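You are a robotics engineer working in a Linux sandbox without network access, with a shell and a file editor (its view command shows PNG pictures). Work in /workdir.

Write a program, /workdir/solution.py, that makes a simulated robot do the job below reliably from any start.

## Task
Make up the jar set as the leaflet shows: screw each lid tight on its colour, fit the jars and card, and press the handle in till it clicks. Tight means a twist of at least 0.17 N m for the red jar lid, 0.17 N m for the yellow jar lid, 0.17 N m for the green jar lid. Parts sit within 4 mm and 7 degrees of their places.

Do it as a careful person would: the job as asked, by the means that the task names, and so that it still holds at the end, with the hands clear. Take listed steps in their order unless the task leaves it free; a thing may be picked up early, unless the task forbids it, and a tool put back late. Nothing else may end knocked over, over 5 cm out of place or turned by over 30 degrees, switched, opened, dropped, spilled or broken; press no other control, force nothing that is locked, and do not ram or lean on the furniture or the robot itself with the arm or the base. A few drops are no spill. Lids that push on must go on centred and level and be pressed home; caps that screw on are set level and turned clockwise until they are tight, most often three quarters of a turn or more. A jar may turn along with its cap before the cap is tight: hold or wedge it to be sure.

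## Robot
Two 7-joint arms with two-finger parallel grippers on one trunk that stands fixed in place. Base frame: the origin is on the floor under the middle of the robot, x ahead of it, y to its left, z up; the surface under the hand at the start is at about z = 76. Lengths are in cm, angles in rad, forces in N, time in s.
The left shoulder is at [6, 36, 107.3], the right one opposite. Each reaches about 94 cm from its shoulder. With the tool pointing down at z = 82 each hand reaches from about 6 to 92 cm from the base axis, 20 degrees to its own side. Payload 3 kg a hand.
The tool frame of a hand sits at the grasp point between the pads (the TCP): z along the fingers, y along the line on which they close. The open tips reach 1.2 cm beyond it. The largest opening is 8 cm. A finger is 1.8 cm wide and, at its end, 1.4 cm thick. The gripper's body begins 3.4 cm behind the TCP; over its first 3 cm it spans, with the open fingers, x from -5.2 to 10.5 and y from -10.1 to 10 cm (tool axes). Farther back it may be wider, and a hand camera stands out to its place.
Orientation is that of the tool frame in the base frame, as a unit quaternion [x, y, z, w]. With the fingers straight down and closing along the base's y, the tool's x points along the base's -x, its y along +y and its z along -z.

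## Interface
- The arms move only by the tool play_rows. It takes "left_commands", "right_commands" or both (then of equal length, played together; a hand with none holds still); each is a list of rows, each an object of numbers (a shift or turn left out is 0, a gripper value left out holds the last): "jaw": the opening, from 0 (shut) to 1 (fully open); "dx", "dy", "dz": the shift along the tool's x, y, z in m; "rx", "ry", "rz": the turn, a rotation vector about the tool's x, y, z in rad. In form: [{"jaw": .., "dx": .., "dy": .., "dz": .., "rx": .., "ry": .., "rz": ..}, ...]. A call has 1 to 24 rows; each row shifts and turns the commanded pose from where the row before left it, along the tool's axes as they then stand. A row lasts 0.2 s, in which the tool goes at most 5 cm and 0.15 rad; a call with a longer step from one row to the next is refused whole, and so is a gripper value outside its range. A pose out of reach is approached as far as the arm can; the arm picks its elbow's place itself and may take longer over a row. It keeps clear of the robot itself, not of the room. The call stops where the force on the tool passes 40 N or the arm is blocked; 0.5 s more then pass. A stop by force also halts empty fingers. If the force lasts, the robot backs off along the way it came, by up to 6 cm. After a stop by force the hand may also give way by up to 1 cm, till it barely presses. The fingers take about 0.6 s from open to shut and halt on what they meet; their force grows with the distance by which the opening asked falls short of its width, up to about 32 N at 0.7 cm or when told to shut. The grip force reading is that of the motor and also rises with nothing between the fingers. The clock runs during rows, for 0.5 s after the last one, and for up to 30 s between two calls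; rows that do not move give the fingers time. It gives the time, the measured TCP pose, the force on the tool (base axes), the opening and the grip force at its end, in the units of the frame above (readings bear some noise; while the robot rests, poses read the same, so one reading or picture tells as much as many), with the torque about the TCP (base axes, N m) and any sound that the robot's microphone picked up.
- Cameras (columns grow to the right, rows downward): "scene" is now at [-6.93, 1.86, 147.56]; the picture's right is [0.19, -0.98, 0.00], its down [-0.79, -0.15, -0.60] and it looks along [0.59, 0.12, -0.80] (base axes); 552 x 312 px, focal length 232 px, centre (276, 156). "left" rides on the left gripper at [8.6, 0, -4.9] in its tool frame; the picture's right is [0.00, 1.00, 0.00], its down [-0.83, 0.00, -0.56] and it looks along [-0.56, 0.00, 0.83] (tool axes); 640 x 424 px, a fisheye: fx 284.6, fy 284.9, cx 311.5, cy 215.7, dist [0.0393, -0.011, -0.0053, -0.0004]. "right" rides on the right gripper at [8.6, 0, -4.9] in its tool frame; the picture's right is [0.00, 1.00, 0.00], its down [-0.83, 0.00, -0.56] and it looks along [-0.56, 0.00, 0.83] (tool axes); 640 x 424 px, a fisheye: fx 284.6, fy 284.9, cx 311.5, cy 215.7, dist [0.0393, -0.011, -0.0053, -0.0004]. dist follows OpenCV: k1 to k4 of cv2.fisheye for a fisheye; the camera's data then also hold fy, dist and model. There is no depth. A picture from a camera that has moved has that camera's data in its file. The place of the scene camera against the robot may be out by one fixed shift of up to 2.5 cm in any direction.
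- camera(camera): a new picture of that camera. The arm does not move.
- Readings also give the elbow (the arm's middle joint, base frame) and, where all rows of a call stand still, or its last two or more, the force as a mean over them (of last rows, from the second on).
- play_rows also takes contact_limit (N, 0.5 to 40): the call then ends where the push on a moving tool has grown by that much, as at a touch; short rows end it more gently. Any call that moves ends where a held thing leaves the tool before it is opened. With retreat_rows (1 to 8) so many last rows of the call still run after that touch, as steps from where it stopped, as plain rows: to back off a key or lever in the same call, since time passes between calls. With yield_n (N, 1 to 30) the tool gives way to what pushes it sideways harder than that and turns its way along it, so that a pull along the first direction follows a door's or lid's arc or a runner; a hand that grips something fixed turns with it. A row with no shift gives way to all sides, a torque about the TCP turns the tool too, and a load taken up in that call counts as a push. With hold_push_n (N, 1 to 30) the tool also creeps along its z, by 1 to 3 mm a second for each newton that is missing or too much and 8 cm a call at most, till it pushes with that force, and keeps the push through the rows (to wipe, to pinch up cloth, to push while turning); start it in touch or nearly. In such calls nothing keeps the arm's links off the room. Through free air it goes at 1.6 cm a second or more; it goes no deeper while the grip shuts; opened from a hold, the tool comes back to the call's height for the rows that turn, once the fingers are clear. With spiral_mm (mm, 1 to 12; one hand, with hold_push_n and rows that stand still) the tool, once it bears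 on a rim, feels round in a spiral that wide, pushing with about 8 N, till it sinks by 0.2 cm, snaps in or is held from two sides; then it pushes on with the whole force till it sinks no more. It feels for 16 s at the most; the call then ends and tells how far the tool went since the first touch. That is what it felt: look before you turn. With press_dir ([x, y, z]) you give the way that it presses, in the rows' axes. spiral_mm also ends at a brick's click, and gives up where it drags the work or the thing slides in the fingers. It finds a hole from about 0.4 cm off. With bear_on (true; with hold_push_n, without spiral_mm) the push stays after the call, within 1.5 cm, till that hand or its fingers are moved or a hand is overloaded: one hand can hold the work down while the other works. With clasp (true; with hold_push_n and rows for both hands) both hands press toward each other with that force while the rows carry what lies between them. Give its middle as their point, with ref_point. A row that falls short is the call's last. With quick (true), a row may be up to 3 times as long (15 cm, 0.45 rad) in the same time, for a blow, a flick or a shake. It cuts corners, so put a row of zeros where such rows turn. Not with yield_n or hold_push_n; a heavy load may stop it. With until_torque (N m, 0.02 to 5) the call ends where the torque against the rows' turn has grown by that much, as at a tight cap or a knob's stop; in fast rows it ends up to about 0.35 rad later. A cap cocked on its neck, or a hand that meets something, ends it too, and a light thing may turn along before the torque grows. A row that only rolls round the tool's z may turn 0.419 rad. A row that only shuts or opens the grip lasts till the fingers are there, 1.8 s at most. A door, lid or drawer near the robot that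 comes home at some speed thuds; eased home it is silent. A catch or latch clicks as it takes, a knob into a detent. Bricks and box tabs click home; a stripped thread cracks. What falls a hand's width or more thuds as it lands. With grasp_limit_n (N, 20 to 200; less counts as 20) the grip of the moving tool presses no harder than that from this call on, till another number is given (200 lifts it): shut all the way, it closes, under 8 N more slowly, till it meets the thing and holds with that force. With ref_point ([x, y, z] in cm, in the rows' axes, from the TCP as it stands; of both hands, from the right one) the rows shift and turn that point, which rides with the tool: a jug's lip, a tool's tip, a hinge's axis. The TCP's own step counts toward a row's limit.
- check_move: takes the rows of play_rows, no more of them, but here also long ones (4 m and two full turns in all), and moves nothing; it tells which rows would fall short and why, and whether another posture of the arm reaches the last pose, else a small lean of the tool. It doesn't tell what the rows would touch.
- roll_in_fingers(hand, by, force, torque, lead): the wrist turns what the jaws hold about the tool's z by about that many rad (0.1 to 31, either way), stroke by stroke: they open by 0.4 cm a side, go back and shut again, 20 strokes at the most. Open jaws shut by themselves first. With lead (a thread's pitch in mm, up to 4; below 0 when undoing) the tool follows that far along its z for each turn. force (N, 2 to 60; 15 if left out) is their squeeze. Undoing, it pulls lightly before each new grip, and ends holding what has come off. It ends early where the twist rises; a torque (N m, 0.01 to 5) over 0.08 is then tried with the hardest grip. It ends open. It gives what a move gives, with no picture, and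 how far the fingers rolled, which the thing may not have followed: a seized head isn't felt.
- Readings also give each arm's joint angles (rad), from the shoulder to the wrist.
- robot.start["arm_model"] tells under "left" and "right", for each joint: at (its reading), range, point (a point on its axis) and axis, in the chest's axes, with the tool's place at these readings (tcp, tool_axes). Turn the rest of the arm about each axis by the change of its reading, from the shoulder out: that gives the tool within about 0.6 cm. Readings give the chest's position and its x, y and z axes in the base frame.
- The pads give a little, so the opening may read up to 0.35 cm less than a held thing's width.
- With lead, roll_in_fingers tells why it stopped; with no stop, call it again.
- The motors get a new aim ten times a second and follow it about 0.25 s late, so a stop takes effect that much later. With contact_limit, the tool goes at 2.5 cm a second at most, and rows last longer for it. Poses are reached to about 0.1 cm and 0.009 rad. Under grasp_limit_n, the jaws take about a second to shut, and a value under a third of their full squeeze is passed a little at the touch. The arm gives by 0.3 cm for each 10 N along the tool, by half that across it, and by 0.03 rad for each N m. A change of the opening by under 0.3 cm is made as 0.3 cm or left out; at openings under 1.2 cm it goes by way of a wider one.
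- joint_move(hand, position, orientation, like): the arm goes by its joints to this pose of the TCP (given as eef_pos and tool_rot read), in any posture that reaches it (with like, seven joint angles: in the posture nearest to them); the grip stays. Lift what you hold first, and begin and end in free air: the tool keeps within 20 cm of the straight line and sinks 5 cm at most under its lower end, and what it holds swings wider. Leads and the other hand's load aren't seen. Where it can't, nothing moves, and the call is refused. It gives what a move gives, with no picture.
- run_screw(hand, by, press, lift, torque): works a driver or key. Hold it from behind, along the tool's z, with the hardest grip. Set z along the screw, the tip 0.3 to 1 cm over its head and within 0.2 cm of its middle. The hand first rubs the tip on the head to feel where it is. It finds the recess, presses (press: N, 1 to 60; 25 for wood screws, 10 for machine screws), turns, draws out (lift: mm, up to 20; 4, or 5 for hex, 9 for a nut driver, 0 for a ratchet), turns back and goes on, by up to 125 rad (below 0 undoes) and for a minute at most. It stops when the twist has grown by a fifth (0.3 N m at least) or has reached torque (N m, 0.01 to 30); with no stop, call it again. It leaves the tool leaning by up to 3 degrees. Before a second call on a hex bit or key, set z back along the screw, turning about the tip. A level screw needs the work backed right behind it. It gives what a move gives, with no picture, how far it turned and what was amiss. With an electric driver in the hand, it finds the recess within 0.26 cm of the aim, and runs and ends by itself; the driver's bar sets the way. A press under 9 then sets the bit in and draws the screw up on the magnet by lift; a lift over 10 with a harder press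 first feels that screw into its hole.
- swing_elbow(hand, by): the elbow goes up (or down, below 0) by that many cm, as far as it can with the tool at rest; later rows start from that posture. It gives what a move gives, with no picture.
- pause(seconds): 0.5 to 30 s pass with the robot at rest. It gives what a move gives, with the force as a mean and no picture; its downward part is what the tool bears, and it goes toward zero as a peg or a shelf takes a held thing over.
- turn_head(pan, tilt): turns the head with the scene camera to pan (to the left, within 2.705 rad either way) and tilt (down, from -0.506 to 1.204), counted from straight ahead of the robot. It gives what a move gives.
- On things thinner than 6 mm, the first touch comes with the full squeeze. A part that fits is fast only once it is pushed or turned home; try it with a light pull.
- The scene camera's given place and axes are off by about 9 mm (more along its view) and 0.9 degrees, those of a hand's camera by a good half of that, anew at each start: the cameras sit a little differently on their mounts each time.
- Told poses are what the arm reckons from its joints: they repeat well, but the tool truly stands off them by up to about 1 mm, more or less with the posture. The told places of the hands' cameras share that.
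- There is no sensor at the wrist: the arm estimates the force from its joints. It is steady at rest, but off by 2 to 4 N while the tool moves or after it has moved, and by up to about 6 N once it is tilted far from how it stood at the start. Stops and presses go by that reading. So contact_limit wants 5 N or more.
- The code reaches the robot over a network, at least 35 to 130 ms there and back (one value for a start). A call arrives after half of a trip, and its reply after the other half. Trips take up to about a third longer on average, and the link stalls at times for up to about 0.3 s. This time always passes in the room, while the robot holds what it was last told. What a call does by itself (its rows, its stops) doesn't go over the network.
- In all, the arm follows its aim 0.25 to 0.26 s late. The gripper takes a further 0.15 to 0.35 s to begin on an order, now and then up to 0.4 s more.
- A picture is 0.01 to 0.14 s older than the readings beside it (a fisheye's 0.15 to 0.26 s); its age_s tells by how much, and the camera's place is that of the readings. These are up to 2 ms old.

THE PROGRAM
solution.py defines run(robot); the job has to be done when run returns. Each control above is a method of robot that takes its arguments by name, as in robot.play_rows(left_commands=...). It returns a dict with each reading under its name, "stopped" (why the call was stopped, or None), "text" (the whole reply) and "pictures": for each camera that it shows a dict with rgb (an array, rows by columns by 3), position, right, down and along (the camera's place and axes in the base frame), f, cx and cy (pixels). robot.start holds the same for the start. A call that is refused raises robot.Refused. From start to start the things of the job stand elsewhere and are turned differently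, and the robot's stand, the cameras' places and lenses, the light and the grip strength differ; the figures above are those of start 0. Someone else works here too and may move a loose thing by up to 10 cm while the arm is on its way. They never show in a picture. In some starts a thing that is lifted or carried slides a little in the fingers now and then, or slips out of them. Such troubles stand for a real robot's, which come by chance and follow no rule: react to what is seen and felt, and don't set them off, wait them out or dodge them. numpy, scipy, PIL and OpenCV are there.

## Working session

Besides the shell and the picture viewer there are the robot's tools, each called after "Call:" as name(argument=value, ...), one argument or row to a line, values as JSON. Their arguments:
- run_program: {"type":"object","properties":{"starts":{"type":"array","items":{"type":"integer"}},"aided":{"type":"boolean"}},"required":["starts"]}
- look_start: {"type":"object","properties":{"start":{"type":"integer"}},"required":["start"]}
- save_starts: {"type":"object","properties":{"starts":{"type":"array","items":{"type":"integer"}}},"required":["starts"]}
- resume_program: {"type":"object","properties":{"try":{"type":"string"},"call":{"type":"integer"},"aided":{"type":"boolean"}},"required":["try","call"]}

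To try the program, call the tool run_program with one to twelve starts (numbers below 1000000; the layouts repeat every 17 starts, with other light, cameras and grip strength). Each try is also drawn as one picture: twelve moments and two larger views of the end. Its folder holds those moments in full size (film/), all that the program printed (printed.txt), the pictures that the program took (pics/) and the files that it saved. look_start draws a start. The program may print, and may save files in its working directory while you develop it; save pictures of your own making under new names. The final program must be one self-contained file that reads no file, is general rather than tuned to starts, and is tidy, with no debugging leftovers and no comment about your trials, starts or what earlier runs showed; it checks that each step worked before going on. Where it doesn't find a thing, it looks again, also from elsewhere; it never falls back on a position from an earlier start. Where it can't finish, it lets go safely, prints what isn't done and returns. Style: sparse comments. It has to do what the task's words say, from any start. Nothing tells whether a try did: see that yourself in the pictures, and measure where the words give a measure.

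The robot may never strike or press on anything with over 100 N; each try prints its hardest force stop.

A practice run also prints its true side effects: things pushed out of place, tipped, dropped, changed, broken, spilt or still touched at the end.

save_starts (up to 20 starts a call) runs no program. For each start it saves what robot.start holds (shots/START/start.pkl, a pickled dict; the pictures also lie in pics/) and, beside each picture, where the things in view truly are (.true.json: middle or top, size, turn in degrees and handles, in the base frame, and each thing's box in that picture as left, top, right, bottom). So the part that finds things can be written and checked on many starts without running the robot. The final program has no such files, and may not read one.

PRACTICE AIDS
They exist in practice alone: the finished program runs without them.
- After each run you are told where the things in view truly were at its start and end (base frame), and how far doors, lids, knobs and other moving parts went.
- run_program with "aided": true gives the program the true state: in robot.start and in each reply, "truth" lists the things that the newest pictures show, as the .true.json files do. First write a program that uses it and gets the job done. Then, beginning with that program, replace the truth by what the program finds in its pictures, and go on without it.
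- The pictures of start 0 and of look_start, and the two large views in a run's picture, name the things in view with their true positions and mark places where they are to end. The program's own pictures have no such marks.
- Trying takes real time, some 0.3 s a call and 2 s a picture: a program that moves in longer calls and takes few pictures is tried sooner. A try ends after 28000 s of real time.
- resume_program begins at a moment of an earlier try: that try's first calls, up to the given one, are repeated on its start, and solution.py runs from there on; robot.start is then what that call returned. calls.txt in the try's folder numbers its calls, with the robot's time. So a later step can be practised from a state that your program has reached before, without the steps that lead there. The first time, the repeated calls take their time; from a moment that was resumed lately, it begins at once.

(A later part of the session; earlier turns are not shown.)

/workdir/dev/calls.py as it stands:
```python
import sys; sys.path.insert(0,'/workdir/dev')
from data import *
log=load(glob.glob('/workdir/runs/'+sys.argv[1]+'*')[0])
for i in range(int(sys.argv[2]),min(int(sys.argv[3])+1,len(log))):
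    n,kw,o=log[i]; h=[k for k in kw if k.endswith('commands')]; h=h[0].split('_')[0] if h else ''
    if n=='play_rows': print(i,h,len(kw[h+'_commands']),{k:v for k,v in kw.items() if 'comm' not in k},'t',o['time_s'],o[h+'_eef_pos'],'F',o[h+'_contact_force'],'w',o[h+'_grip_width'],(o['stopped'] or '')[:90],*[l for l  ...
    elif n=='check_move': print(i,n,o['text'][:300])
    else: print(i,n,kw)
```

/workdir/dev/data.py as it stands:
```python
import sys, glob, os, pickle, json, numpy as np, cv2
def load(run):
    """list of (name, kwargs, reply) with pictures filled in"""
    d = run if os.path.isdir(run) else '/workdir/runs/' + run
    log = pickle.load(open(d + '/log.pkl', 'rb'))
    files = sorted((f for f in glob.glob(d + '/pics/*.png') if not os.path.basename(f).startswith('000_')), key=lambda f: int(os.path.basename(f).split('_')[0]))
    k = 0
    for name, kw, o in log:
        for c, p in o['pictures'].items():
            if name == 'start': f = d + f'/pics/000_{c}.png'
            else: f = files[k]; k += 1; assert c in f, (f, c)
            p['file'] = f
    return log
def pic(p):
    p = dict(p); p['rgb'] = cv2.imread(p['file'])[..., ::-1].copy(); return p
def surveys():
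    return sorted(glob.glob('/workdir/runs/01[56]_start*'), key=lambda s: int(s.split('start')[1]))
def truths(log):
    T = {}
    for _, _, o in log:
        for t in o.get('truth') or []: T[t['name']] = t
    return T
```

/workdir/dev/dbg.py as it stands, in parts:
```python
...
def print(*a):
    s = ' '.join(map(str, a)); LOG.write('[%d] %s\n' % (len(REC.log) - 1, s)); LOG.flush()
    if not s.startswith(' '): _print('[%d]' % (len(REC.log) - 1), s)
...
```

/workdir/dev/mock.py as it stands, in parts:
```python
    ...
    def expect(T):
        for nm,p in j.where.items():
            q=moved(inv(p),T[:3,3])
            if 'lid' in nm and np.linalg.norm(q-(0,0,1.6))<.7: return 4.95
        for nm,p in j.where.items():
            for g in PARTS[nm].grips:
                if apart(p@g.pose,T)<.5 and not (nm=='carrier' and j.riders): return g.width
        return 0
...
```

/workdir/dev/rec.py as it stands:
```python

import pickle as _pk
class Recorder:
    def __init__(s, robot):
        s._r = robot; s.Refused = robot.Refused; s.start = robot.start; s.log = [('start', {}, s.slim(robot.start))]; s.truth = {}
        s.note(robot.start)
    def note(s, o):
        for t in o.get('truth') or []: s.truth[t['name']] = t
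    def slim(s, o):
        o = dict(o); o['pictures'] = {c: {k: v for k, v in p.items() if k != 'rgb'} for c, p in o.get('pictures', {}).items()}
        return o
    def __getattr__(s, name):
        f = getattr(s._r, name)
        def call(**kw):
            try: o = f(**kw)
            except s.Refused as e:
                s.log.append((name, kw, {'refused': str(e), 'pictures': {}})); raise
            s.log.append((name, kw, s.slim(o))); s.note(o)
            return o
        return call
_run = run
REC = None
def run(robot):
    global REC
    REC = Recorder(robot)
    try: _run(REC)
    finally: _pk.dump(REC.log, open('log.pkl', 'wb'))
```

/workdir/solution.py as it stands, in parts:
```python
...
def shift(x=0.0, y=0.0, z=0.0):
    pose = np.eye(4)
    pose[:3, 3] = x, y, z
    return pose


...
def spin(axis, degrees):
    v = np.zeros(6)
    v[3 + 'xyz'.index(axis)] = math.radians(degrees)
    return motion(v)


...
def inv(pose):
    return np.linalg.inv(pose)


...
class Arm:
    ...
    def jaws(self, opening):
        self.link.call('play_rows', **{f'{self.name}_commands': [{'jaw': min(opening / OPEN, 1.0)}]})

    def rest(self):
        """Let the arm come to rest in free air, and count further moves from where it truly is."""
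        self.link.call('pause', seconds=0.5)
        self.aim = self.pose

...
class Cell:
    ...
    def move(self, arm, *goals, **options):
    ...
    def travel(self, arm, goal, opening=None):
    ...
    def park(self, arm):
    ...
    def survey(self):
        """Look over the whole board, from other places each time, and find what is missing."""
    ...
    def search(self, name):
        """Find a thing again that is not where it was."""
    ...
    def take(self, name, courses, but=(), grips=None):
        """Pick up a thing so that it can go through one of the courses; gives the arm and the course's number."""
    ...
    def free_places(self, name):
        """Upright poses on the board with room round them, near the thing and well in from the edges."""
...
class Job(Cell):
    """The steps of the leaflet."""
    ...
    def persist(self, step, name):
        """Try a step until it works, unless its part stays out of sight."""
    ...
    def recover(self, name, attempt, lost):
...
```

```bash
cd /workdir && sed -i "s/for g in PARTS\[nm\].grips:/for g in (WALL_GRIPS if nm=='carrier' else PARTS[nm].grips):/" dev/mock.py && timeout 570 python dev/mock.py 14 15 16 2>&1 | tail; ls runs | head -40; cat dev/exlib.py | head -60
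```

```text
14 1s 403 calls drag -3.3 L [ 9. 20.] 0; red jar L 0.6 g0 -62 -42; yellow jar L 0.8 g0 -6 -49; green jar L 1.2 g0 54 -57; red lid L 0.5 g0 -3 3; yellow lid L 0.5 g0 -3 -4; green lid L 0.6 g0 -1 -12; card L 2.3 g0 -12 131; handle L 1.9 g0 -92 -49
002_start5
003_start0
004_start0
005_start0
006_start0
007_start0
008_start0
009_start0
010_start0
011_start0
012_start0
013_start0
014_start0
015_start1
015_start14
015_start5
016_start0
016_start10
016_start11
016_start12
016_start13
016_start2
016_start3
016_start4
016_start6
016_start7
016_start8
016_start9
017_start0
018_start0
019_start0
020_start12
021_start7
022_start0
022_start1
022_start14
022_start5
023_start0
023_start5
024_start104
import numpy as np, math, pickle, time
import cv2
from scipy.spatial.transform import Rotation as Rot

def down(yaw_deg, tilt_deg=0, roll_deg=0):
    R = np.diag([-1., 1., -1.])
    return Rot.from_euler('z', yaw_deg, degrees=True).as_matrix() @ R @ Rot.from_euler('yx', [tilt_deg, roll_deg], degrees=True).as_matrix()

class Bot:
    def __init__(s, robot):
        s.r = robot; s.last = robot.start; s.n = 0; s.log = []
    def pose(s, h):
        return np.array(s.last[h + '_eef_pos'], float), Rot.from_quat(s.last[h + '_tool_rot']).as_matrix()
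    def call(s, name, **kw):
        o = getattr(s.r, name)(**kw)
        if 'left_eef_pos' in o: s.last = o
        return o
    def show(s, h, tag=''):
        o = s.last
        print(tag, 't', o['time_s'], h, o[h+'_eef_pos'], o[h+'_tool_rot'], 'F', o[h+'_contact_force'], 'T', o[h+'_ft_torque'], 'w', o[h+'_grip_width'], o[h+'_gripper_force'], 'stop', o['stopped'])
    def rows(s, p0, R0, p1, R1, step=3.0, turn=0.12):
        rv = Rot.from_matrix(R0.T @ R1).as_rotvec()
        n = max(1, int(math.ceil(max(np.linalg.norm(p1 - p0) / step, np.linalg.norm(rv) / turn))))
        out = []; R = R0
        for i in range(n):
            d = R.T @ (p1 - p0) / n / 100
            out.append(dict(dx=d[0], dy=d[1], dz=d[2], rx=rv[0]/n, ry=rv[1]/n, rz=rv[2]/n))
            R = R @ Rot.from_rotvec(rv / n).as_matrix()
        return [{k: float(v) for k, v in r.items()} for r in out]
    def go(s, h, p, R=None, step=3.0, turn=0.12, jaw=None, **kw):
        p0, R0 = s.pose(h)
        rows = s.rows(p0, R0, np.array(p, float), R0 if R is None else R, step, turn)
        if jaw is not None: rows[0]['jaw'] = jaw
        for i in range(0, len(rows), 24):
            o = s.call('play_rows', **{h + '_commands': rows[i:i+24]}, **kw)
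            if o['stopped']: print('STOPPED', o['stopped']); break
        return o
    def jaw(s, h, v, **kw):
        return s.call('play_rows', **{h + '_commands': [{'jaw': v}]}, **kw)
    def snap(s, cam, tag=''):
        o = s.call('camera', camera=cam)
        rec = dict(o['pictures'][cam]); rec['tag'] = tag; rec['cam'] = cam
        rec['state'] = {k: v for k, v in s.last.items() if k not in ('pictures', 'text', 'arm_model')}
        rec['truth'] = o.get('truth')
        s.log.append(rec)
        return rec
    def save(s):
        pickle.dump(s.log, open('snaps.pkl', 'wb'))
def truth(o):
    return {t['name']: t for t in o['truth']}
def extra(o):
    return [l for l in o['text'].split('\n') if not l.startswith(('left_', 'right_', 'time_s', 'chest', 'head', 'left joints', 'right joints'))]
```

```bash
cd /workdir && cat > dev/ex7.py <<'EOF'


def drop(job, name, height, rng):
    places = job.free_places(name)
    places = places[rng.permutation(40)]
    arm, number = job.take(name, places[:, None])
    job.travel(arm, shift(z=height) @ places[number] @ spin('x', rng.choice([-14, 14])) @ inv(arm.held))
    arm.load = None
    arm.jaws(6)
    arm.rest()
    job.move(arm, shift(z=5) @ arm.aim)
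    job.search(name)

def run(robot):
    job = Job(robot)
    rng = np.random.default_rng(int(robot.start['left_eef_pos'][0] * 100))
    job.survey()
    for name, step in TRIALS(job):
        try:
            drop(job, name, 3.0, rng)
        except Trouble as t:
            print('drop:', t); job.recover(name, 0, name)
        print('RESULT', name, job.persist(step, name))
    for arm in job.arms: job.park(arm)
TRIALS = lambda job: [('card', job.fit_card), ('handle', job.fit_handle)]
EOF
cat > exp.sh <<'EOF'
#!/bin/bash
cd /workdir; cat src/[a-z]_*.py dev/dbg.py dev/$1.py dev/rec.py > solution.py; python -m py_compile solution.py && wc -l solution.py
EOF
chmod +x exp.sh; ./exp.sh ex7
```

```text
1794 solution.py
```

Call:
run_program(
  starts=[0,12],
  aided=true,
)

```text
start 0: the program ran to its end; ended at 1527 s after 823 calls; force stops 0; side effects: none; picture: runs/026_start0/film.png
truly, at the start (base frame, cm): wooden jar carrier middle [53.3, 7.9, 78.4], turned -90.0 degrees; red sweet jar middle [52.3, 28.0, 80.5], turned -107.0 degrees; yellow sweet jar middle [42.7, 1.1, 80.5], turned 119.0 degrees; green sweet jar middle [36.5, 39.6, 80.5], turned -97.0 degrees; whale card middle [59.8, -13.1, 79.7], turned -90.0 degrees; red jar lid middle [52.0, -12.6, 77.7], turned 91.0 degrees; yellow jar lid middle [41.6, 9.5, 77.7], turned 118.0 degrees; green jar lid middle [34.5, -5.5, 77.4], turned 179.0 degrees; carrying handle middle [51.3, -24.6, 83.8], turned 0.0 degrees; gift with a red bow middle [76.0, 35.7, 85.9], turned -89.0 degrees; handle holder middle [51.3, -24.6, 77.9], turned 0.0 degrees; slotted block middle [59.8, -13.1, 77.7], turned -90.0 degrees; beige work board middle [50.3, 7.9, 76.4], turned -90.0 degrees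; leaflet middle [76.5, -0.9, 89.3], turned -89.0 degrees; maroon gift middle [76.1, 35.9, 79.2], turned -91.0 degrees
truly, at the end (base frame, cm): wooden jar carrier middle [53.4, 7.9, 78.4], turned -90.0 degrees; red sweet jar middle [52.3, 28.0, 80.5], turned -107.0 degrees; yellow sweet jar middle [42.7, 1.1, 80.5], turned 119.0 degrees; green sweet jar middle [36.5, 39.6, 80.5], turned -97.0 degrees; whale card middle [38.8, -14.4, 77.0], turned 91.0 degrees; red jar lid middle [52.0, -12.6, 77.7], turned 91.0 degrees; yellow jar lid middle [41.6, 9.5, 77.7], turned 118.0 degrees; green jar lid middle [34.5, -5.5, 77.4], turned 178.0 degrees; carrying handle middle [51.0, -9.7, 80.2], turned 16.0 degrees; handle holder middle [51.4, -24.7, 77.9], turned 0.0 degrees
[112] card: the card is not where it was seen
[268] card: the card is not where it was seen
[343] card: it does not slide to the edge
[418] card: the card is not where it was seen
[470] card: the card is not where it was seen
[522] card: the card is not where it was seen
[572] card: the card is not where it was seen
[638] card: the card is not where it was seen
[697] card: the card is not where it was seen
[774] card: it does not slide to the edge
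[785] card: there is no room to lever it up
[789] card: there is no room to lever it up
[793] RESULT card False
[820] handle: no way to take the handle to its place
[823] handle: no way to take the handle to its place
[823] handle: no way to take the handle to its place
[823] handle: no way to take the handle to its place
[823] handle: no way to take the handle to its place
[823] handle: no way to take the handle to its place
[823] handle: no way to take the handle to its place
[823] handle: no way to take the handle to its place
[823] handle: no way to take the handle to its place
[823] handle: no way to take the handle to its place
[823] handle: no way to take the handle to its place
[823] handle: no way to take the handle to its place
[823] RESULT handle False

start 12: the program ran to its end; ended at 1445 s after 862 calls; force stops 6, the hardest at 40 N; side effects: none; picture: runs/026_start12/film.png
truly, at the start (base frame, cm): wooden jar carrier middle [57.8, 3.4, 78.4], turned -90.0 degrees; red sweet jar middle [45.4, 37.8, 80.5], turned -172.0 degrees; yellow sweet jar middle [59.7, 22.3, 80.5], turned 63.0 degrees; green sweet jar middle [42.0, 30.3, 80.5], turned 81.0 degrees; whale card middle [64.2, -17.6, 79.7], turned -90.0 degrees; red jar lid middle [52.1, -21.4, 77.7], turned -160.0 degrees; yellow jar lid middle [41.6, -12.5, 77.7], turned 92.0 degrees; green jar lid middle [46.3, -1.9, 77.7], turned 96.0 degrees; carrying handle middle [55.7, -29.1, 83.8], turned 0.0 degrees; handle holder middle [55.7, -29.1, 77.9], turned 0.0 degrees; beige work board middle [54.7, 3.4, 76.4], turned -90.0 degrees; slotted block middle [64.2, -17.6, 77.7], turned -90.0 degrees; leaflet middle [82.3, 2.9, 89.3], turned -87.0 degrees; gift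 with a red bow middle [81.0, 35.7, 85.9], turned -89.0 degrees; maroon gift middle [81.1, 35.9, 79.2], turned -90.0 degrees; gift tag middle [97.0, -28.0, 76.0], turned -99.0 degrees
truly, at the end (base frame, cm): wooden jar carrier middle [57.8, 3.4, 78.4], turned -90.0 degrees; red sweet jar middle [45.4, 37.8, 80.5], turned -172.0 degrees; yellow sweet jar middle [59.7, 22.3, 80.5], turned 63.0 degrees; green sweet jar middle [42.0, 30.3, 80.5], turned 81.0 degrees; whale card middle [52.3, -13.6, 77.0], turned -84.0 degrees; red jar lid middle [57.2, -21.6, 77.7], turned -159.0 degrees; yellow jar lid middle [41.6, -12.5, 77.7], turned 92.0 degrees; green jar lid middle [46.3, -1.9, 77.7], turned 96.0 degrees; carrying handle middle [60.4, -17.3, 78.8], turned 15.0 degrees; handle holder middle [55.7, -29.1, 77.9], turned 0.0 degrees
[110] card: it does not slide to the edge
[170] card: it does not slide to the edge
[230] card: it does not slide to the edge
[301] card: it does not slide to the edge
[363] card: it does not slide to the edge
[424] card: it does not slide to the edge
[494] card: it does not slide to the edge
[564] card: it does not slide to the edge
[621] card: it does not slide to the edge
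[691] card: it does not slide to the edge
[751] card: it does not slide to the edge
[830] card: it does not slide to the edge
[834] RESULT card False
[859] handle: no way to take the handle to its place
[859] handle: no way to take the handle to its place
[859] handle: no way to take the handle to its place
[859] handle: no way to take the handle to its place
[859] handle: no way to take the handle to its place
[859] handle: no way to take the handle to its place
[859] handle: no way to take the handle to its place
[859] handle: no way to take the handle to its place
[859] handle: no way to take the handle to its place
[859] handle: no way to take the handle to its place
[859] handle: no way to take the handle to its place
[859] handle: no way to take the handle to its place
[859] RESULT handle False
```

```bash
cd /workdir && grep -v "confirm\|found" runs/026_start0/debug.txt | head -70; echo; grep -v "confirm\|found" runs/026_start12/debug.txt | head -40
```

```text
[32]    way card left 0.8 grip 0 twist -3 2
[58]    slide right 3.0 [-8.86 -5.3 ] level True
[63]    rubbed [0.07 0.08 0.08] 6.9
[66]    slide left 1.2 [-2.77 -1.51] level True
[73]    rubbed [ 0.1  -0.1   0.15] 6.7
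[76]    slide left 0.5 [ 1.36 -0.22] level True
[80]    rubbed [-0.09 -0.14  0.16] 7.9
[83]    slide left 0.5 [-0.16  0.02] level True
[87]    rubbed [ 0.05 -0.03  0.17] 6.2
[95]    lever [-1.33  0.03  1.27] [-0.65  0.    0.8 ]
[105]    way card left 1.6 grip 8 twist 15 -11
[112] card: the card is not where it was seen
[128]    slide left 1.5 [-1.8  -2.29] level True
[136]    rubbed [ 0.01 -0.1   0.17] 5.6
[150]    slide right 2.6 [-1.06 -2.22] level True
[156]    rubbed [0.08 0.   0.09] 7.0
[169]    slide right 2.8 [-1.24 -2.04] level True
[174]    rubbed [-0.01  0.03  0.08] 7.3
[187]    slide left 2.5 [-0.97 -1.96] level True
[194]    rubbed [0.11 0.04 0.17] 6.1
[208]    slide left 1.0 [-0.7  -1.72] level True
[215]    rubbed [ 0.04 -0.05  0.16] 5.1
[218]    slide left 0.5 [-0.23 -0.  ] level True
[222]    rubbed [ 0.09 -0.04  0.14] 5.8
[236]    slide left 0.9 [-0.82 -1.54] level True
[243]    rubbed [ 0.04 -0.02  0.16] 4.4
[251]    lever [-1.35 -0.07  1.49] [-0.65  0.    0.8 ]
[261]    way card left 1.6 grip 8 twist 11 -11
[268] card: the card is not where it was seen
[284]    slide left 0.9 [ 0.03 -1.33] level True
[291]    rubbed [-0.06 -0.12  0.15] 5.2
[294]    slide left 0.6 [-0.22 -0.94] level True
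[298]    rubbed [ 0.08 -0.12  0.15] 5.9
[301]    slide left 0.6 [ 0.02 -0.81] level True
[305]    rubbed [0.09 0.01 0.18] 4.9
[308]    slide left 0.6 [ 0.02 -0.88] level True
[312]    rubbed [-0.15 -0.09  0.17] 8.1
[315]    slide left 0.6 [-0.01 -0.81] level True
[319]    rubbed [0.06 0.08 0.17] 6.7
[322]    slide left 0.6 [ 0.01 -0.77] level True
[326]    rubbed [ 0.   -0.1   0.15] 7.8
[329]    slide left 0.6 [ 0.13 -0.73] level True
[333]    rubbed [ 0.03 -0.    0.19] 4.2
[336]    slide left 0.6 [ 0.01 -0.69] level True
[340]    rubbed [ 0.03 -0.    0.15] 9.0
[343] card: it does not slide to the edge
[347]    slide left 0.6 [ 0.1 -0.6] level True
[351]    rubbed [-0.03 -0.06  0.17] 11.1
[354]    slide left 0.6 [ 0.01 -0.48] level True
[358]    rubbed [ 0.03 -0.07  0.14] 4.1
[361]    slide left 0.5 [ 0.01 -0.45] level True
[365]    rubbed [-0.01  0.01  0.17] 6.0
[368]    slide left 0.5 [ 0.02 -0.38] level True
[372]    rubbed [-0.02  0.    0.18] 6.7
[375]    slide left 0.5 [ 0.07 -0.31] level True
[379]    rubbed [-0.08 -0.02  0.19] 5.5
[382]    slide left 0.5 [ 0.06 -0.3 ] level True
[386]    rubbed [-0.09  0.04  0.17] 3.6
[389]    slide left 0.5 [ 0.19 -0.27] level True
[393]    rubbed [-0.09  0.09  0.18] 3.6
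[401]    lever [-1.24 -0.04  1.39] [-0.65 -0.    0.8 ]
[411]    way card left 1.6 grip 8 twist 20 -11
[418] card: the card is not where it was seen
[436]    slide left 0.8 [ 0.88 -0.15] level True
[443]    rubbed [ 0.05 -0.09  0.18] 5.7
[453]    lever [-1.4  -0.09  1.  ] [-0.65  0.    0.8 ]
[463]    way card left 1.6 grip 8 twist 20 -11
[470] card: the card is not where it was seen
[488]    slide left 0.8 [ 0.43 -0.01] level True
[495]    rubbed [-0.06 -0.05  0.18] 6.4

[29]    way card right 0.4 grip 12 twist 26 15
[54]    slide right 0.4 [-4.5  0. ] level True
[58]    rubbed [ 0.07 -0.13  0.1 ] 5.5
[61]    slide right 0.3 [ 3.9  -2.25] level True
[65]    rubbed [0.03 0.01 0.12] 4.7
[68]    slide right 0.3 [-3.9   2.25] level True
[72]    rubbed [0.09 0.05 0.11] 3.8
[75]    slide right 0.3 [ 3.9  -2.25] level True
[79]    rubbed [-0.01  0.03  0.09] 6.7
[82]    slide right 0.3 [-3.9   2.25] level True
[86]    rubbed [0.25 0.   0.08] 4.8
[89]    slide right 0.3 [ 3.9  -2.25] level True
[93]    rubbed [-0.    0.08  0.09] 4.3
[96]    slide right 0.3 [-3.9   2.25] level True
[100]    rubbed [ 0.06 -0.08  0.1 ] 5.7
[103]    slide right 0.3 [ 3.9  -2.25] level True
[107]    rubbed [0.11 0.09 0.11] 1.3
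[110] card: it does not slide to the edge
[114]    slide right 0.3 [-3.9   2.25] level True
[118]    rubbed [ 0.   -0.01  0.1 ] 5.8
[121]    slide right 0.3 [ 3.9  -2.25] level True
[125]    rubbed [0.11 0.04 0.11] 4.3
[128]    slide right 0.3 [-3.9   2.25] level True
[132]    rubbed [0.08 0.04 0.12] 5.0
[135]    slide right 0.5 [-2.25 -3.9 ] level True
[139]    rubbed [0.02 0.06 0.09] 6.6
[142]    slide right 0.5 [2.25 3.9 ] level True
[146]    rubbed [-0.05 -0.11  0.08] 4.8
[149]    slide right 0.5 [-2.25 -3.9 ] level True
[153]    rubbed [0.1  0.11 0.09] 6.2
[156]    slide right 0.5 [2.25 3.9 ] level True
[160]    rubbed [-0.06 -0.03  0.12] 2.1
[163]    slide right 0.3 [ 3.9  -2.25] level True
[167]    rubbed [-0.13  0.08  0.1 ] 7.6
[170] card: it does not slide to the edge
[174]    slide right 0.3 [-3.9   2.25] level True
[178]    rubbed [-0.04  0.02  0.1 ] 5.1
[181]    slide right 0.3 [ 3.9  -2.25] level True
[185]    rubbed [0.03 0.04 0.09] 5.7
[188]    slide right 0.3 [-3.9   2.25] level True
```

View /workdir/runs/026_start0/film.png

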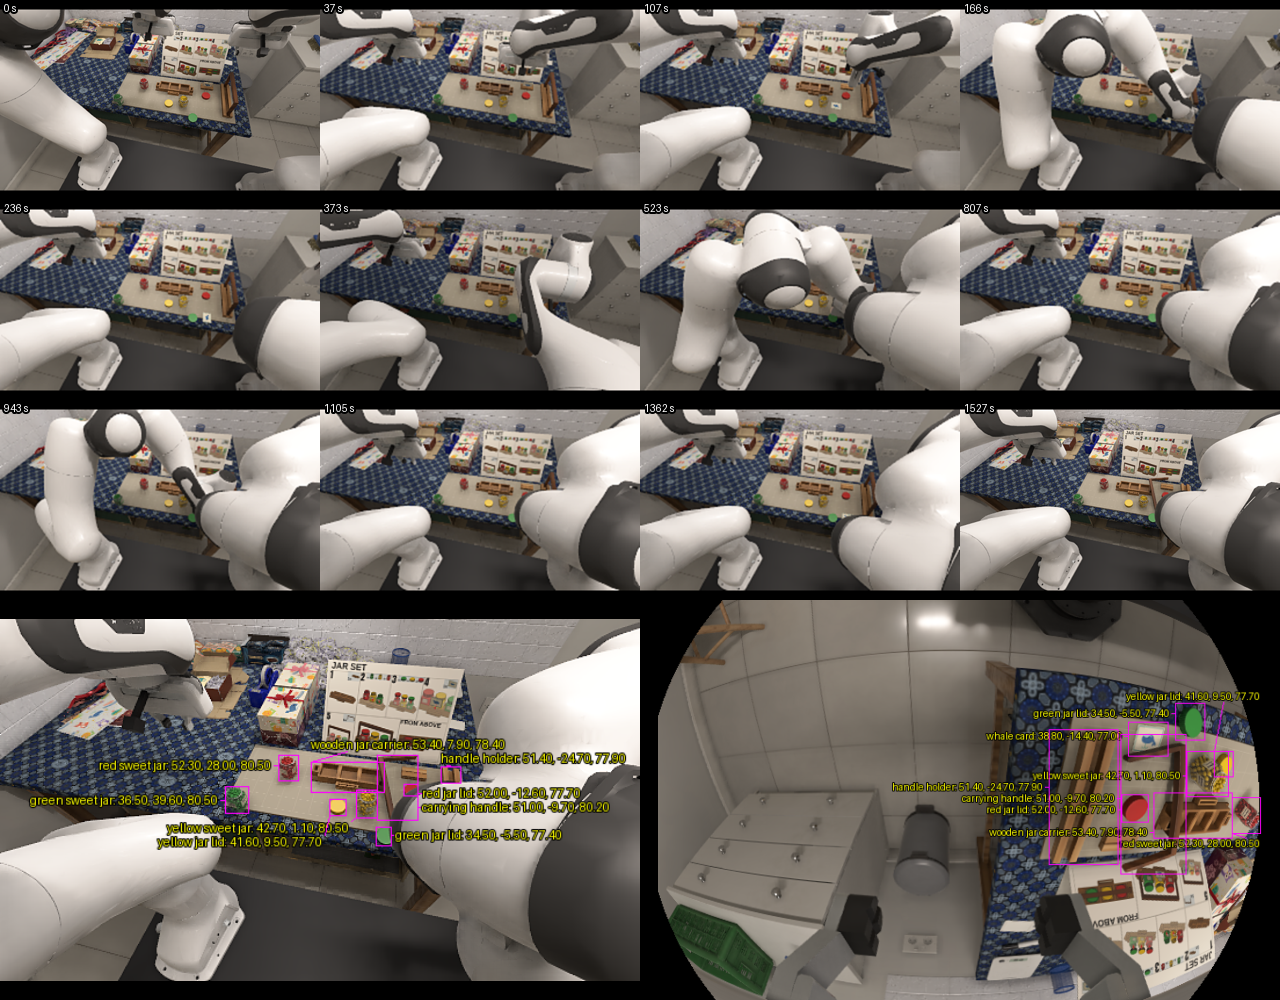

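```bash
cd /workdir && python dev/calls.py 026_start0 54 104; sed -n '/^\[5[0-9]\]/,/^\[113\]/p' runs/026_start0/debug.txt | grep "confirm\|found" | head -40; python dev/show.py 026_start0 3 0.9 89 93 95 97 104 112
```

```text
54 camera {'camera': 'right'}
55 right 24 {} t 118.0 [48.52, -6.31, 98.95] F [-1.0, 1.5, 1.1] w 8.01 
56 right 8 {} t 120.2 [50.23, -6.66, 98.95] F [-0.1, 0.3, 1.0] w 8.01 
57 pause {'seconds': 0.5}
58 camera {'camera': 'right'}
59 right 21 {} t 129.2 [43.56, -7.03, 80.78] F [0.0, -0.2, 0.9] w 0.0 
60 pause {'seconds': 0.5}
61 right 12 {'contact_limit': 5} t 132.9 [43.64, -7.04, 78.39] F [0.0, 0.6, 0.0] w 0.0 stopped in row 10 (right hand): the force on the tool changed by as much as was asked; the
62 right 24 {'hold_push_n': 6} t 138.3 [38.25, -13.15, 78.38] F [2.5, 0.6, 5.7] w 0.0 
63 right 5 {'hold_push_n': 6} t 139.9 [37.15, -14.54, 78.38] F [1.0, 3.6, 6.9] w 0.0 
64 right 4 {} t 141.3 [37.1, -14.65, 83.15] F [0.4, -0.1, -0.2] w 0.0 
65 pause {'seconds': 0.5}
66 camera {'camera': 'right'}
67 right 24 {} t 148.2 [36.1, -46.1, 107.97] F [-0.3, 1.2, -0.4] w 0.0 
68 pause {'seconds': 0.5}
69 left 22 {} t 154.8 [36.95, -13.81, 80.81] F [0.0, -2.2, 0.2] w 0.0 
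70 pause {'seconds': 0.5}
71 left 12 {'contact_limit': 5} t 158.1 [37.01, -13.78, 79.01] F [0.7, 0.2, 0.5] w 0.0 stopped in row 8 (left hand): the force on the tool changed by as much as was asked; the c
72 left 24 {'hold_push_n': 6} t 163.5 [37.16, -13.89, 78.45] F [1.5, -0.7, 7.8] w 0.0 
73 left 5 {'hold_push_n': 6} t 165.1 [37.19, -13.9, 78.45] F [3.0, -0.8, 6.7] w 0.0 
74 left 4 {} t 166.5 [37.11, -13.77, 83.23] F [-0.5, 0.0, 1.7] w 0.0 
75 pause {'seconds': 0.5}
76 camera {'camera': 'left'}
77 left 13 {} t 170.9 [35.88, -14.13, 80.8] F [0.9, 0.1, 2.0] w 0.0 
78 pause {'seconds': 0.5}
79 left 12 {'contact_limit': 5} t 174.6 [35.85, -14.1, 78.48] F [1.4, 0.2, 1.8] w 0.0 stopped in row 10 (left hand): the force on the tool changed by as much as was asked; the 
80 left 5 {'hold_push_n': 6} t 176.1 [37.15, -14.25, 78.46] F [-1.3, -0.3, 7.9] w 0.0 
81 left 4 {} t 177.5 [37.25, -14.1, 83.06] F [0.6, 0.0, 0.2] w 0.0 
82 pause {'seconds': 0.5}
83 camera {'camera': 'left'}
84 left 5 {} t 180.4 [37.25, -14.38, 80.94] F [0.3, 0.2, 2.4] w 0.0 
85 pause {'seconds': 0.5}
86 left 12 {'contact_limit': 5} t 184.0 [37.31, -14.35, 78.51] F [0.5, 0.6, 1.7] w 0.0 stopped in row 10 (left hand): the force on the tool changed by as much as was asked; the 
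87 left 5 {'hold_push_n': 6} t 185.6 [37.13, -14.38, 78.47] F [1.5, 0.9, 6.2] w 0.0 
88 left 4 {} t 187.1 [37.05, -14.29, 83.29] F [0.7, -0.8, -0.2] w 0.0 
89 pause {'seconds': 0.5}
90 camera {'camera': 'left'}
91 left 18 {} t 192.5 [34.52, -14.44, 81.13] F [-0.4, -1.3, 2.1] w 0.0 
92 pause {'seconds': 0.5}
93 left 3 {} t 194.8 [34.45, -14.34, 78.64] F [0.1, -0.6, 2.0] w 0.0 
94 camera {'camera': 'left'}
95 left 15 {'contact_limit': 9} t 198.3 [34.47, -14.34, 78.17] F [-0.5, -0.5, 2.6] w 0.0 stopped in row 14 (left hand): the force on the tool changed by as much as was asked; the 
96 camera {'camera': 'left'}
97 left 8 {} t 200.6 [34.05, -14.32, 78.1] F [-0.4, -0.7, 2.3] w 0.0 
98 camera {'camera': 'left'}
99 left 6 {} t 202.5 [34.03, -14.27, 84.07] F [0.0, -0.2, 0.4] w 0.0 
100 pause {'seconds': 0.5}
101 left 24 {} t 209.0 [28.78, -14.49, 91.58] F [2.0, 0.6, 0.5] w 0.0 
102 left 5 {} t 210.6 [27.81, -14.45, 92.03] F [1.1, 0.8, 1.6] w 0.0 
103 pause {'seconds': 0.5}
104 camera {'camera': 'left'}
[58]    confirm card was (16.22 -6.02 2.70 -0.1 -90.0) fit (17.18 -5.13 2.70 0.6 -90.0) sh 0.50 n 43 lk 0.20
[58]    confirm card was (6.27 14.97 3.00 -0.0 -90.0) fit (6.48 14.90 3.00 -0.1 -89.8) sh 0.35 n 32 lk 0.06
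[58]    confirm card was (6.27 14.97 3.60 -0.0 -90.0) fit (6.51 15.02 3.64 0.0 -89.8) sh 0.36 n 36 lk 0.12
[58]    confirm card was (6.27 15.45 3.55 -0.0 -78.0) fit (6.47 15.63 3.58 0.0 -78.0) sh 0.36 n 37 lk 0.12
[58]    confirm card was (6.27 14.50 3.55 -0.0 -78.0) fit (6.52 14.51 3.50 -0.0 -78.1) sh 0.38 n 38 lk 0.07
[58]    refound card was (-0.03 0.08 0.00 -179.9 0.0)
[66]    confirm card was (-0.02 -0.72 0.00 -159.3 0.0) fit (-0.17 0.10 0.00 -179.7 0.0) sh 0.91 n 43 lk 0.91
[76]    confirm card was (0.59 -0.40 0.00 -102.0 0.0) fit (-0.63 -0.71 0.00 -90.5 0.0) sh 0.57 n 27 lk 0.60
[83]    confirm card was (-0.46 -0.61 0.00 -90.1 0.0) fit (-0.46 -0.85 0.00 -89.8 0.0) sh 0.56 n 30 lk 0.64
[90]    confirm card was (-0.42 -0.85 0.00 -90.2 0.0) fit (-0.45 -0.87 0.00 -89.9 0.0) sh 0.52 n 28 lk 0.64
[104]    confirm card was (-0.72 -0.88 1.28 -90.2 -83.0) fit (-1.36 -0.86 1.24 -82.5 -67.1) sh 0.70 n 33 lk 0.53
[112]    confirm card was (-1.36 -0.86 1.24 -82.5 -67.1) fit (-1.11 -0.67 1.24 -82.4 -67.1) sh 0.45 n 41 lk 0.12
[128]    confirm card was (7.66 -14.53 2.04 -130.5 -71.9) fit (8.44 -14.68 2.04 -127.9 -71.9) sh 0.67 n 36 lk -0.15
[128]    confirm card was (13.27 21.37 3.00 -90.0 -90.0) fit (13.49 21.27 3.01 -90.0 -89.9) sh 0.44 n 27 lk 0.07
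[128]    confirm card was (13.27 21.37 3.60 -90.0 -90.0) fit (13.24 21.38 3.61 -90.0 -89.9) sh 0.38 n 26 lk 0.04
[128]    confirm card was (13.27 21.85 3.55 -90.0 -78.0) fit (13.24 21.81 3.52 -90.0 -78.1) sh 0.36 n 23 lk 0.06
[128]    confirm card was (13.27 20.90 3.55 -90.0 -78.0) fit (13.20 20.08 3.82 -88.6 -86.1) sh 0.39 n 27 lk 0.03
[128]    refound card was (-0.02 0.04 0.00 179.7 0.0)
[139]    confirm card was (0.50 -0.56 0.00 -105.2 0.0) fit (0.51 -0.36 0.00 -104.8 0.0) sh 0.49 n 23 lk 0.50
[150]    confirm card was (7.66 -15.13 2.04 -145.5 -71.9) fit (6.41 -15.16 2.04 -155.3 -71.9) sh 0.45 n 24 lk 0.20
[150]    confirm card was (13.27 20.77 3.00 -105.0 -90.0) fit (13.95 20.16 2.99 -106.3 -85.8) sh 0.42 n 27 lk 0.03
[150]    confirm card was (13.27 20.77 3.60 -105.0 -90.0) fit (12.90 21.04 3.65 -103.8 -82.8) sh 0.47 n 34 lk 0.08
[150]    confirm card was (13.27 21.25 3.55 -105.0 -78.0) fit (13.15 21.27 3.53 -105.0 -78.1) sh 0.36 n 21 lk 0.05
[150]    confirm card was (13.27 20.30 3.55 -105.0 -78.0) fit (13.31 19.58 3.23 -101.2 -77.7) sh 0.45 n 28 lk 0.04
[150]    refound card was (-0.05 0.08 0.00 179.5 0.0)
[159]    confirm card was (0.12 -0.02 0.00 -117.1 0.0) fit (0.28 -0.20 0.00 -116.8 0.0) sh 0.49 n 23 lk 0.46
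[169]    confirm card was (10.31 -16.00 2.04 158.6 -83.6) fit (10.62 -15.38 2.04 161.0 -83.6) sh 0.48 n 21 lk 0.41
[169]    confirm card was (12.77 20.67 3.00 -117.0 -90.0) fit (13.38 20.12 3.24 -116.8 -87.3) sh 0.41 n 26 lk 0.02
[169]    confirm card was (12.77 20.67 3.60 -117.0 -90.0) fit (12.30 20.57 3.73 -117.3 -81.0) sh 0.42 n 28 lk 0.07
[169]    confirm card was (12.77 21.15 3.55 -117.0 -78.0) fit (13.41 22.46 3.20 -116.1 -82.8) sh 0.37 n 23 lk 0.04
[169]    confirm card was (12.77 20.20 3.55 -117.0 -78.0) fit (12.84 19.56 3.25 -113.3 -76.4) sh 0.41 n 26 lk 0.03
[169]    refound card was (0.02 0.04 0.00 180.0 0.0)
[177]    confirm card was (0.14 0.14 0.00 -122.2 0.0) fit (0.29 0.17 0.00 -122.2 0.0) sh 0.45 n 21 lk 0.45
[187]    confirm card was (9.84 -14.18 2.70 177.2 -90.0) fit (9.22 -14.48 2.70 179.4 -90.0) sh 0.50 n 24 lk 0.16
[187]    confirm card was (12.87 20.77 3.00 -122.0 -90.0) fit (13.34 20.06 3.28 -122.5 -86.7) sh 0.43 n 27 lk 0.02
[187]    confirm card was (12.87 20.77 3.60 -122.0 -90.0) fit (13.32 20.07 3.35 -121.6 -86.7) sh 0.38 n 24 lk 0.02
[187]    confirm card was (12.87 21.25 3.55 -122.0 -78.0) fit (12.79 21.24 3.53 -122.1 -78.1) sh 0.38 n 23 lk 0.05
[187]    confirm card was (12.87 20.30 3.55 -122.0 -78.0) fit (12.69 19.60 3.36 -120.2 -78.0) sh 0.44 n 27 lk 0.04
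[187]    refound card was (-0.01 0.04 0.00 179.3 -0.0)
[197]    confirm card was (0.03 0.44 0.00 -132.1 -0.0) fit (0.13 0.33 0.00 -132.2 -0.0) sh 0.45 n 21 lk 0.55
```

View /workdir/tmp/a.png

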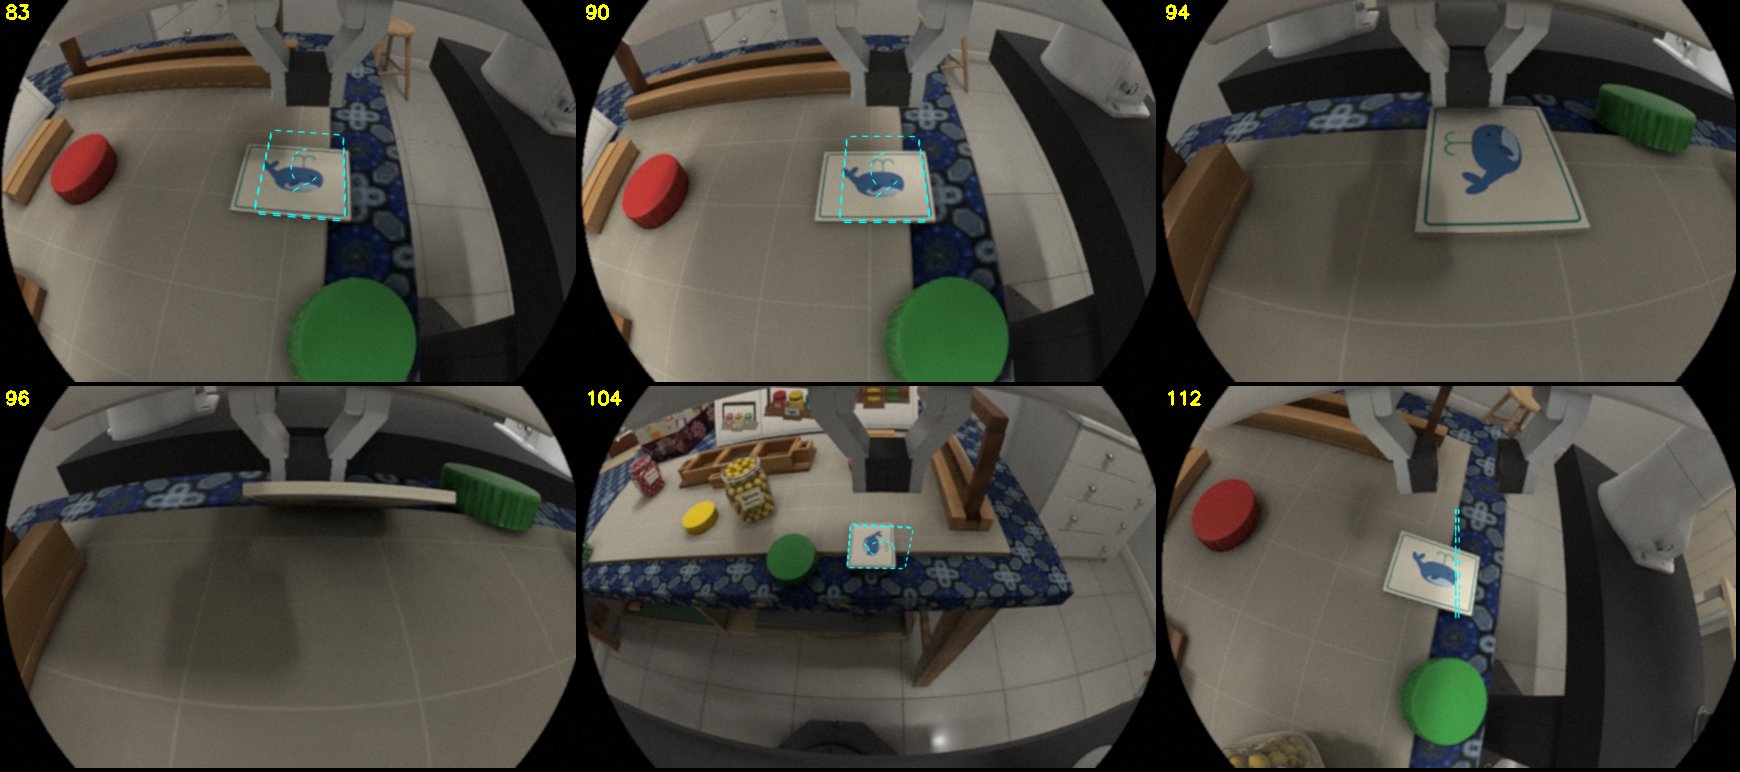

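```bash
cd /workdir && python dev/calls.py 026_start0 448 464; grep -n "lever" runs/026_start0/debug.txt;  python dev/show.py 026_start0 4 0.7 447 452 454 456 462 470 767 788
```

```text
448 pause {'seconds': 0.5}
449 left 3 {} t 857.0 [34.61, -13.71, 78.64] F [0.5, 0.5, 0.6] w 0.0 
450 camera {'camera': 'left'}
451 left 15 {'contact_limit': 9} t 860.7 [34.45, -13.77, 77.91] F [-6.0, 0.1, 4.5] w 0.0 
452 camera {'camera': 'left'}
453 left 17 {'contact_limit': 6} t 862.8 [34.44, -13.77, 77.9] F [-2.6, -0.3, 3.8] w 0.0 stopped in row 7 (left hand): the force on the tool changed by as much as was asked; the c
454 camera {'camera': 'left'}
455 left 9 {} t 865.3 [34.07, -13.67, 77.71] F [0.6, 0.1, 0.8] w 0.0 
456 camera {'camera': 'left'}
457 left 6 {} t 867.2 [34.02, -13.66, 83.7] F [0.1, 0.2, -0.5] w 0.0 
458 pause {'seconds': 0.5}
459 left 24 {} t 874.1 [28.8, -13.72, 91.46] F [0.3, -0.8, 1.5] w 0.0 
460 left 5 {} t 876.0 [27.78, -13.8, 91.97] F [1.1, -1.1, 0.7] w 0.0 
461 pause {'seconds': 0.5}
462 camera {'camera': 'left'}
463 check_move every row is in reach
464 left 24 {} t 882.8 [43.96, -12.12, 92.02] F [0.9, -0.1, 1.1] w 0.0 
52:[95]    lever [-1.33  0.03  1.27] [-0.65  0.    0.8 ]
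114:[251]    lever [-1.35 -0.07  1.49] [-0.65  0.    0.8 ]
171:[401]    lever [-1.24 -0.04  1.39] [-0.65 -0.    0.8 ]
185:[453]    lever [-1.4  -0.09  1.  ] [-0.65  0.    0.8 ]
199:[505]    lever [-1.08  0.02  0.78] [-0.65  0.    0.8 ]
213:[555]    lever [-1.24 -0.03  1.29] [-0.65  0.    0.8 ]
233:[621]    lever [-1.36 -0.15  1.13] [-0.65  0.    0.8 ]
250:[680]    lever [-1.11 -0.05  0.72] [-0.65  0.    0.8 ]
289:[785] card: there is no room to lever it up
290:[789] card: there is no room to lever it up
```

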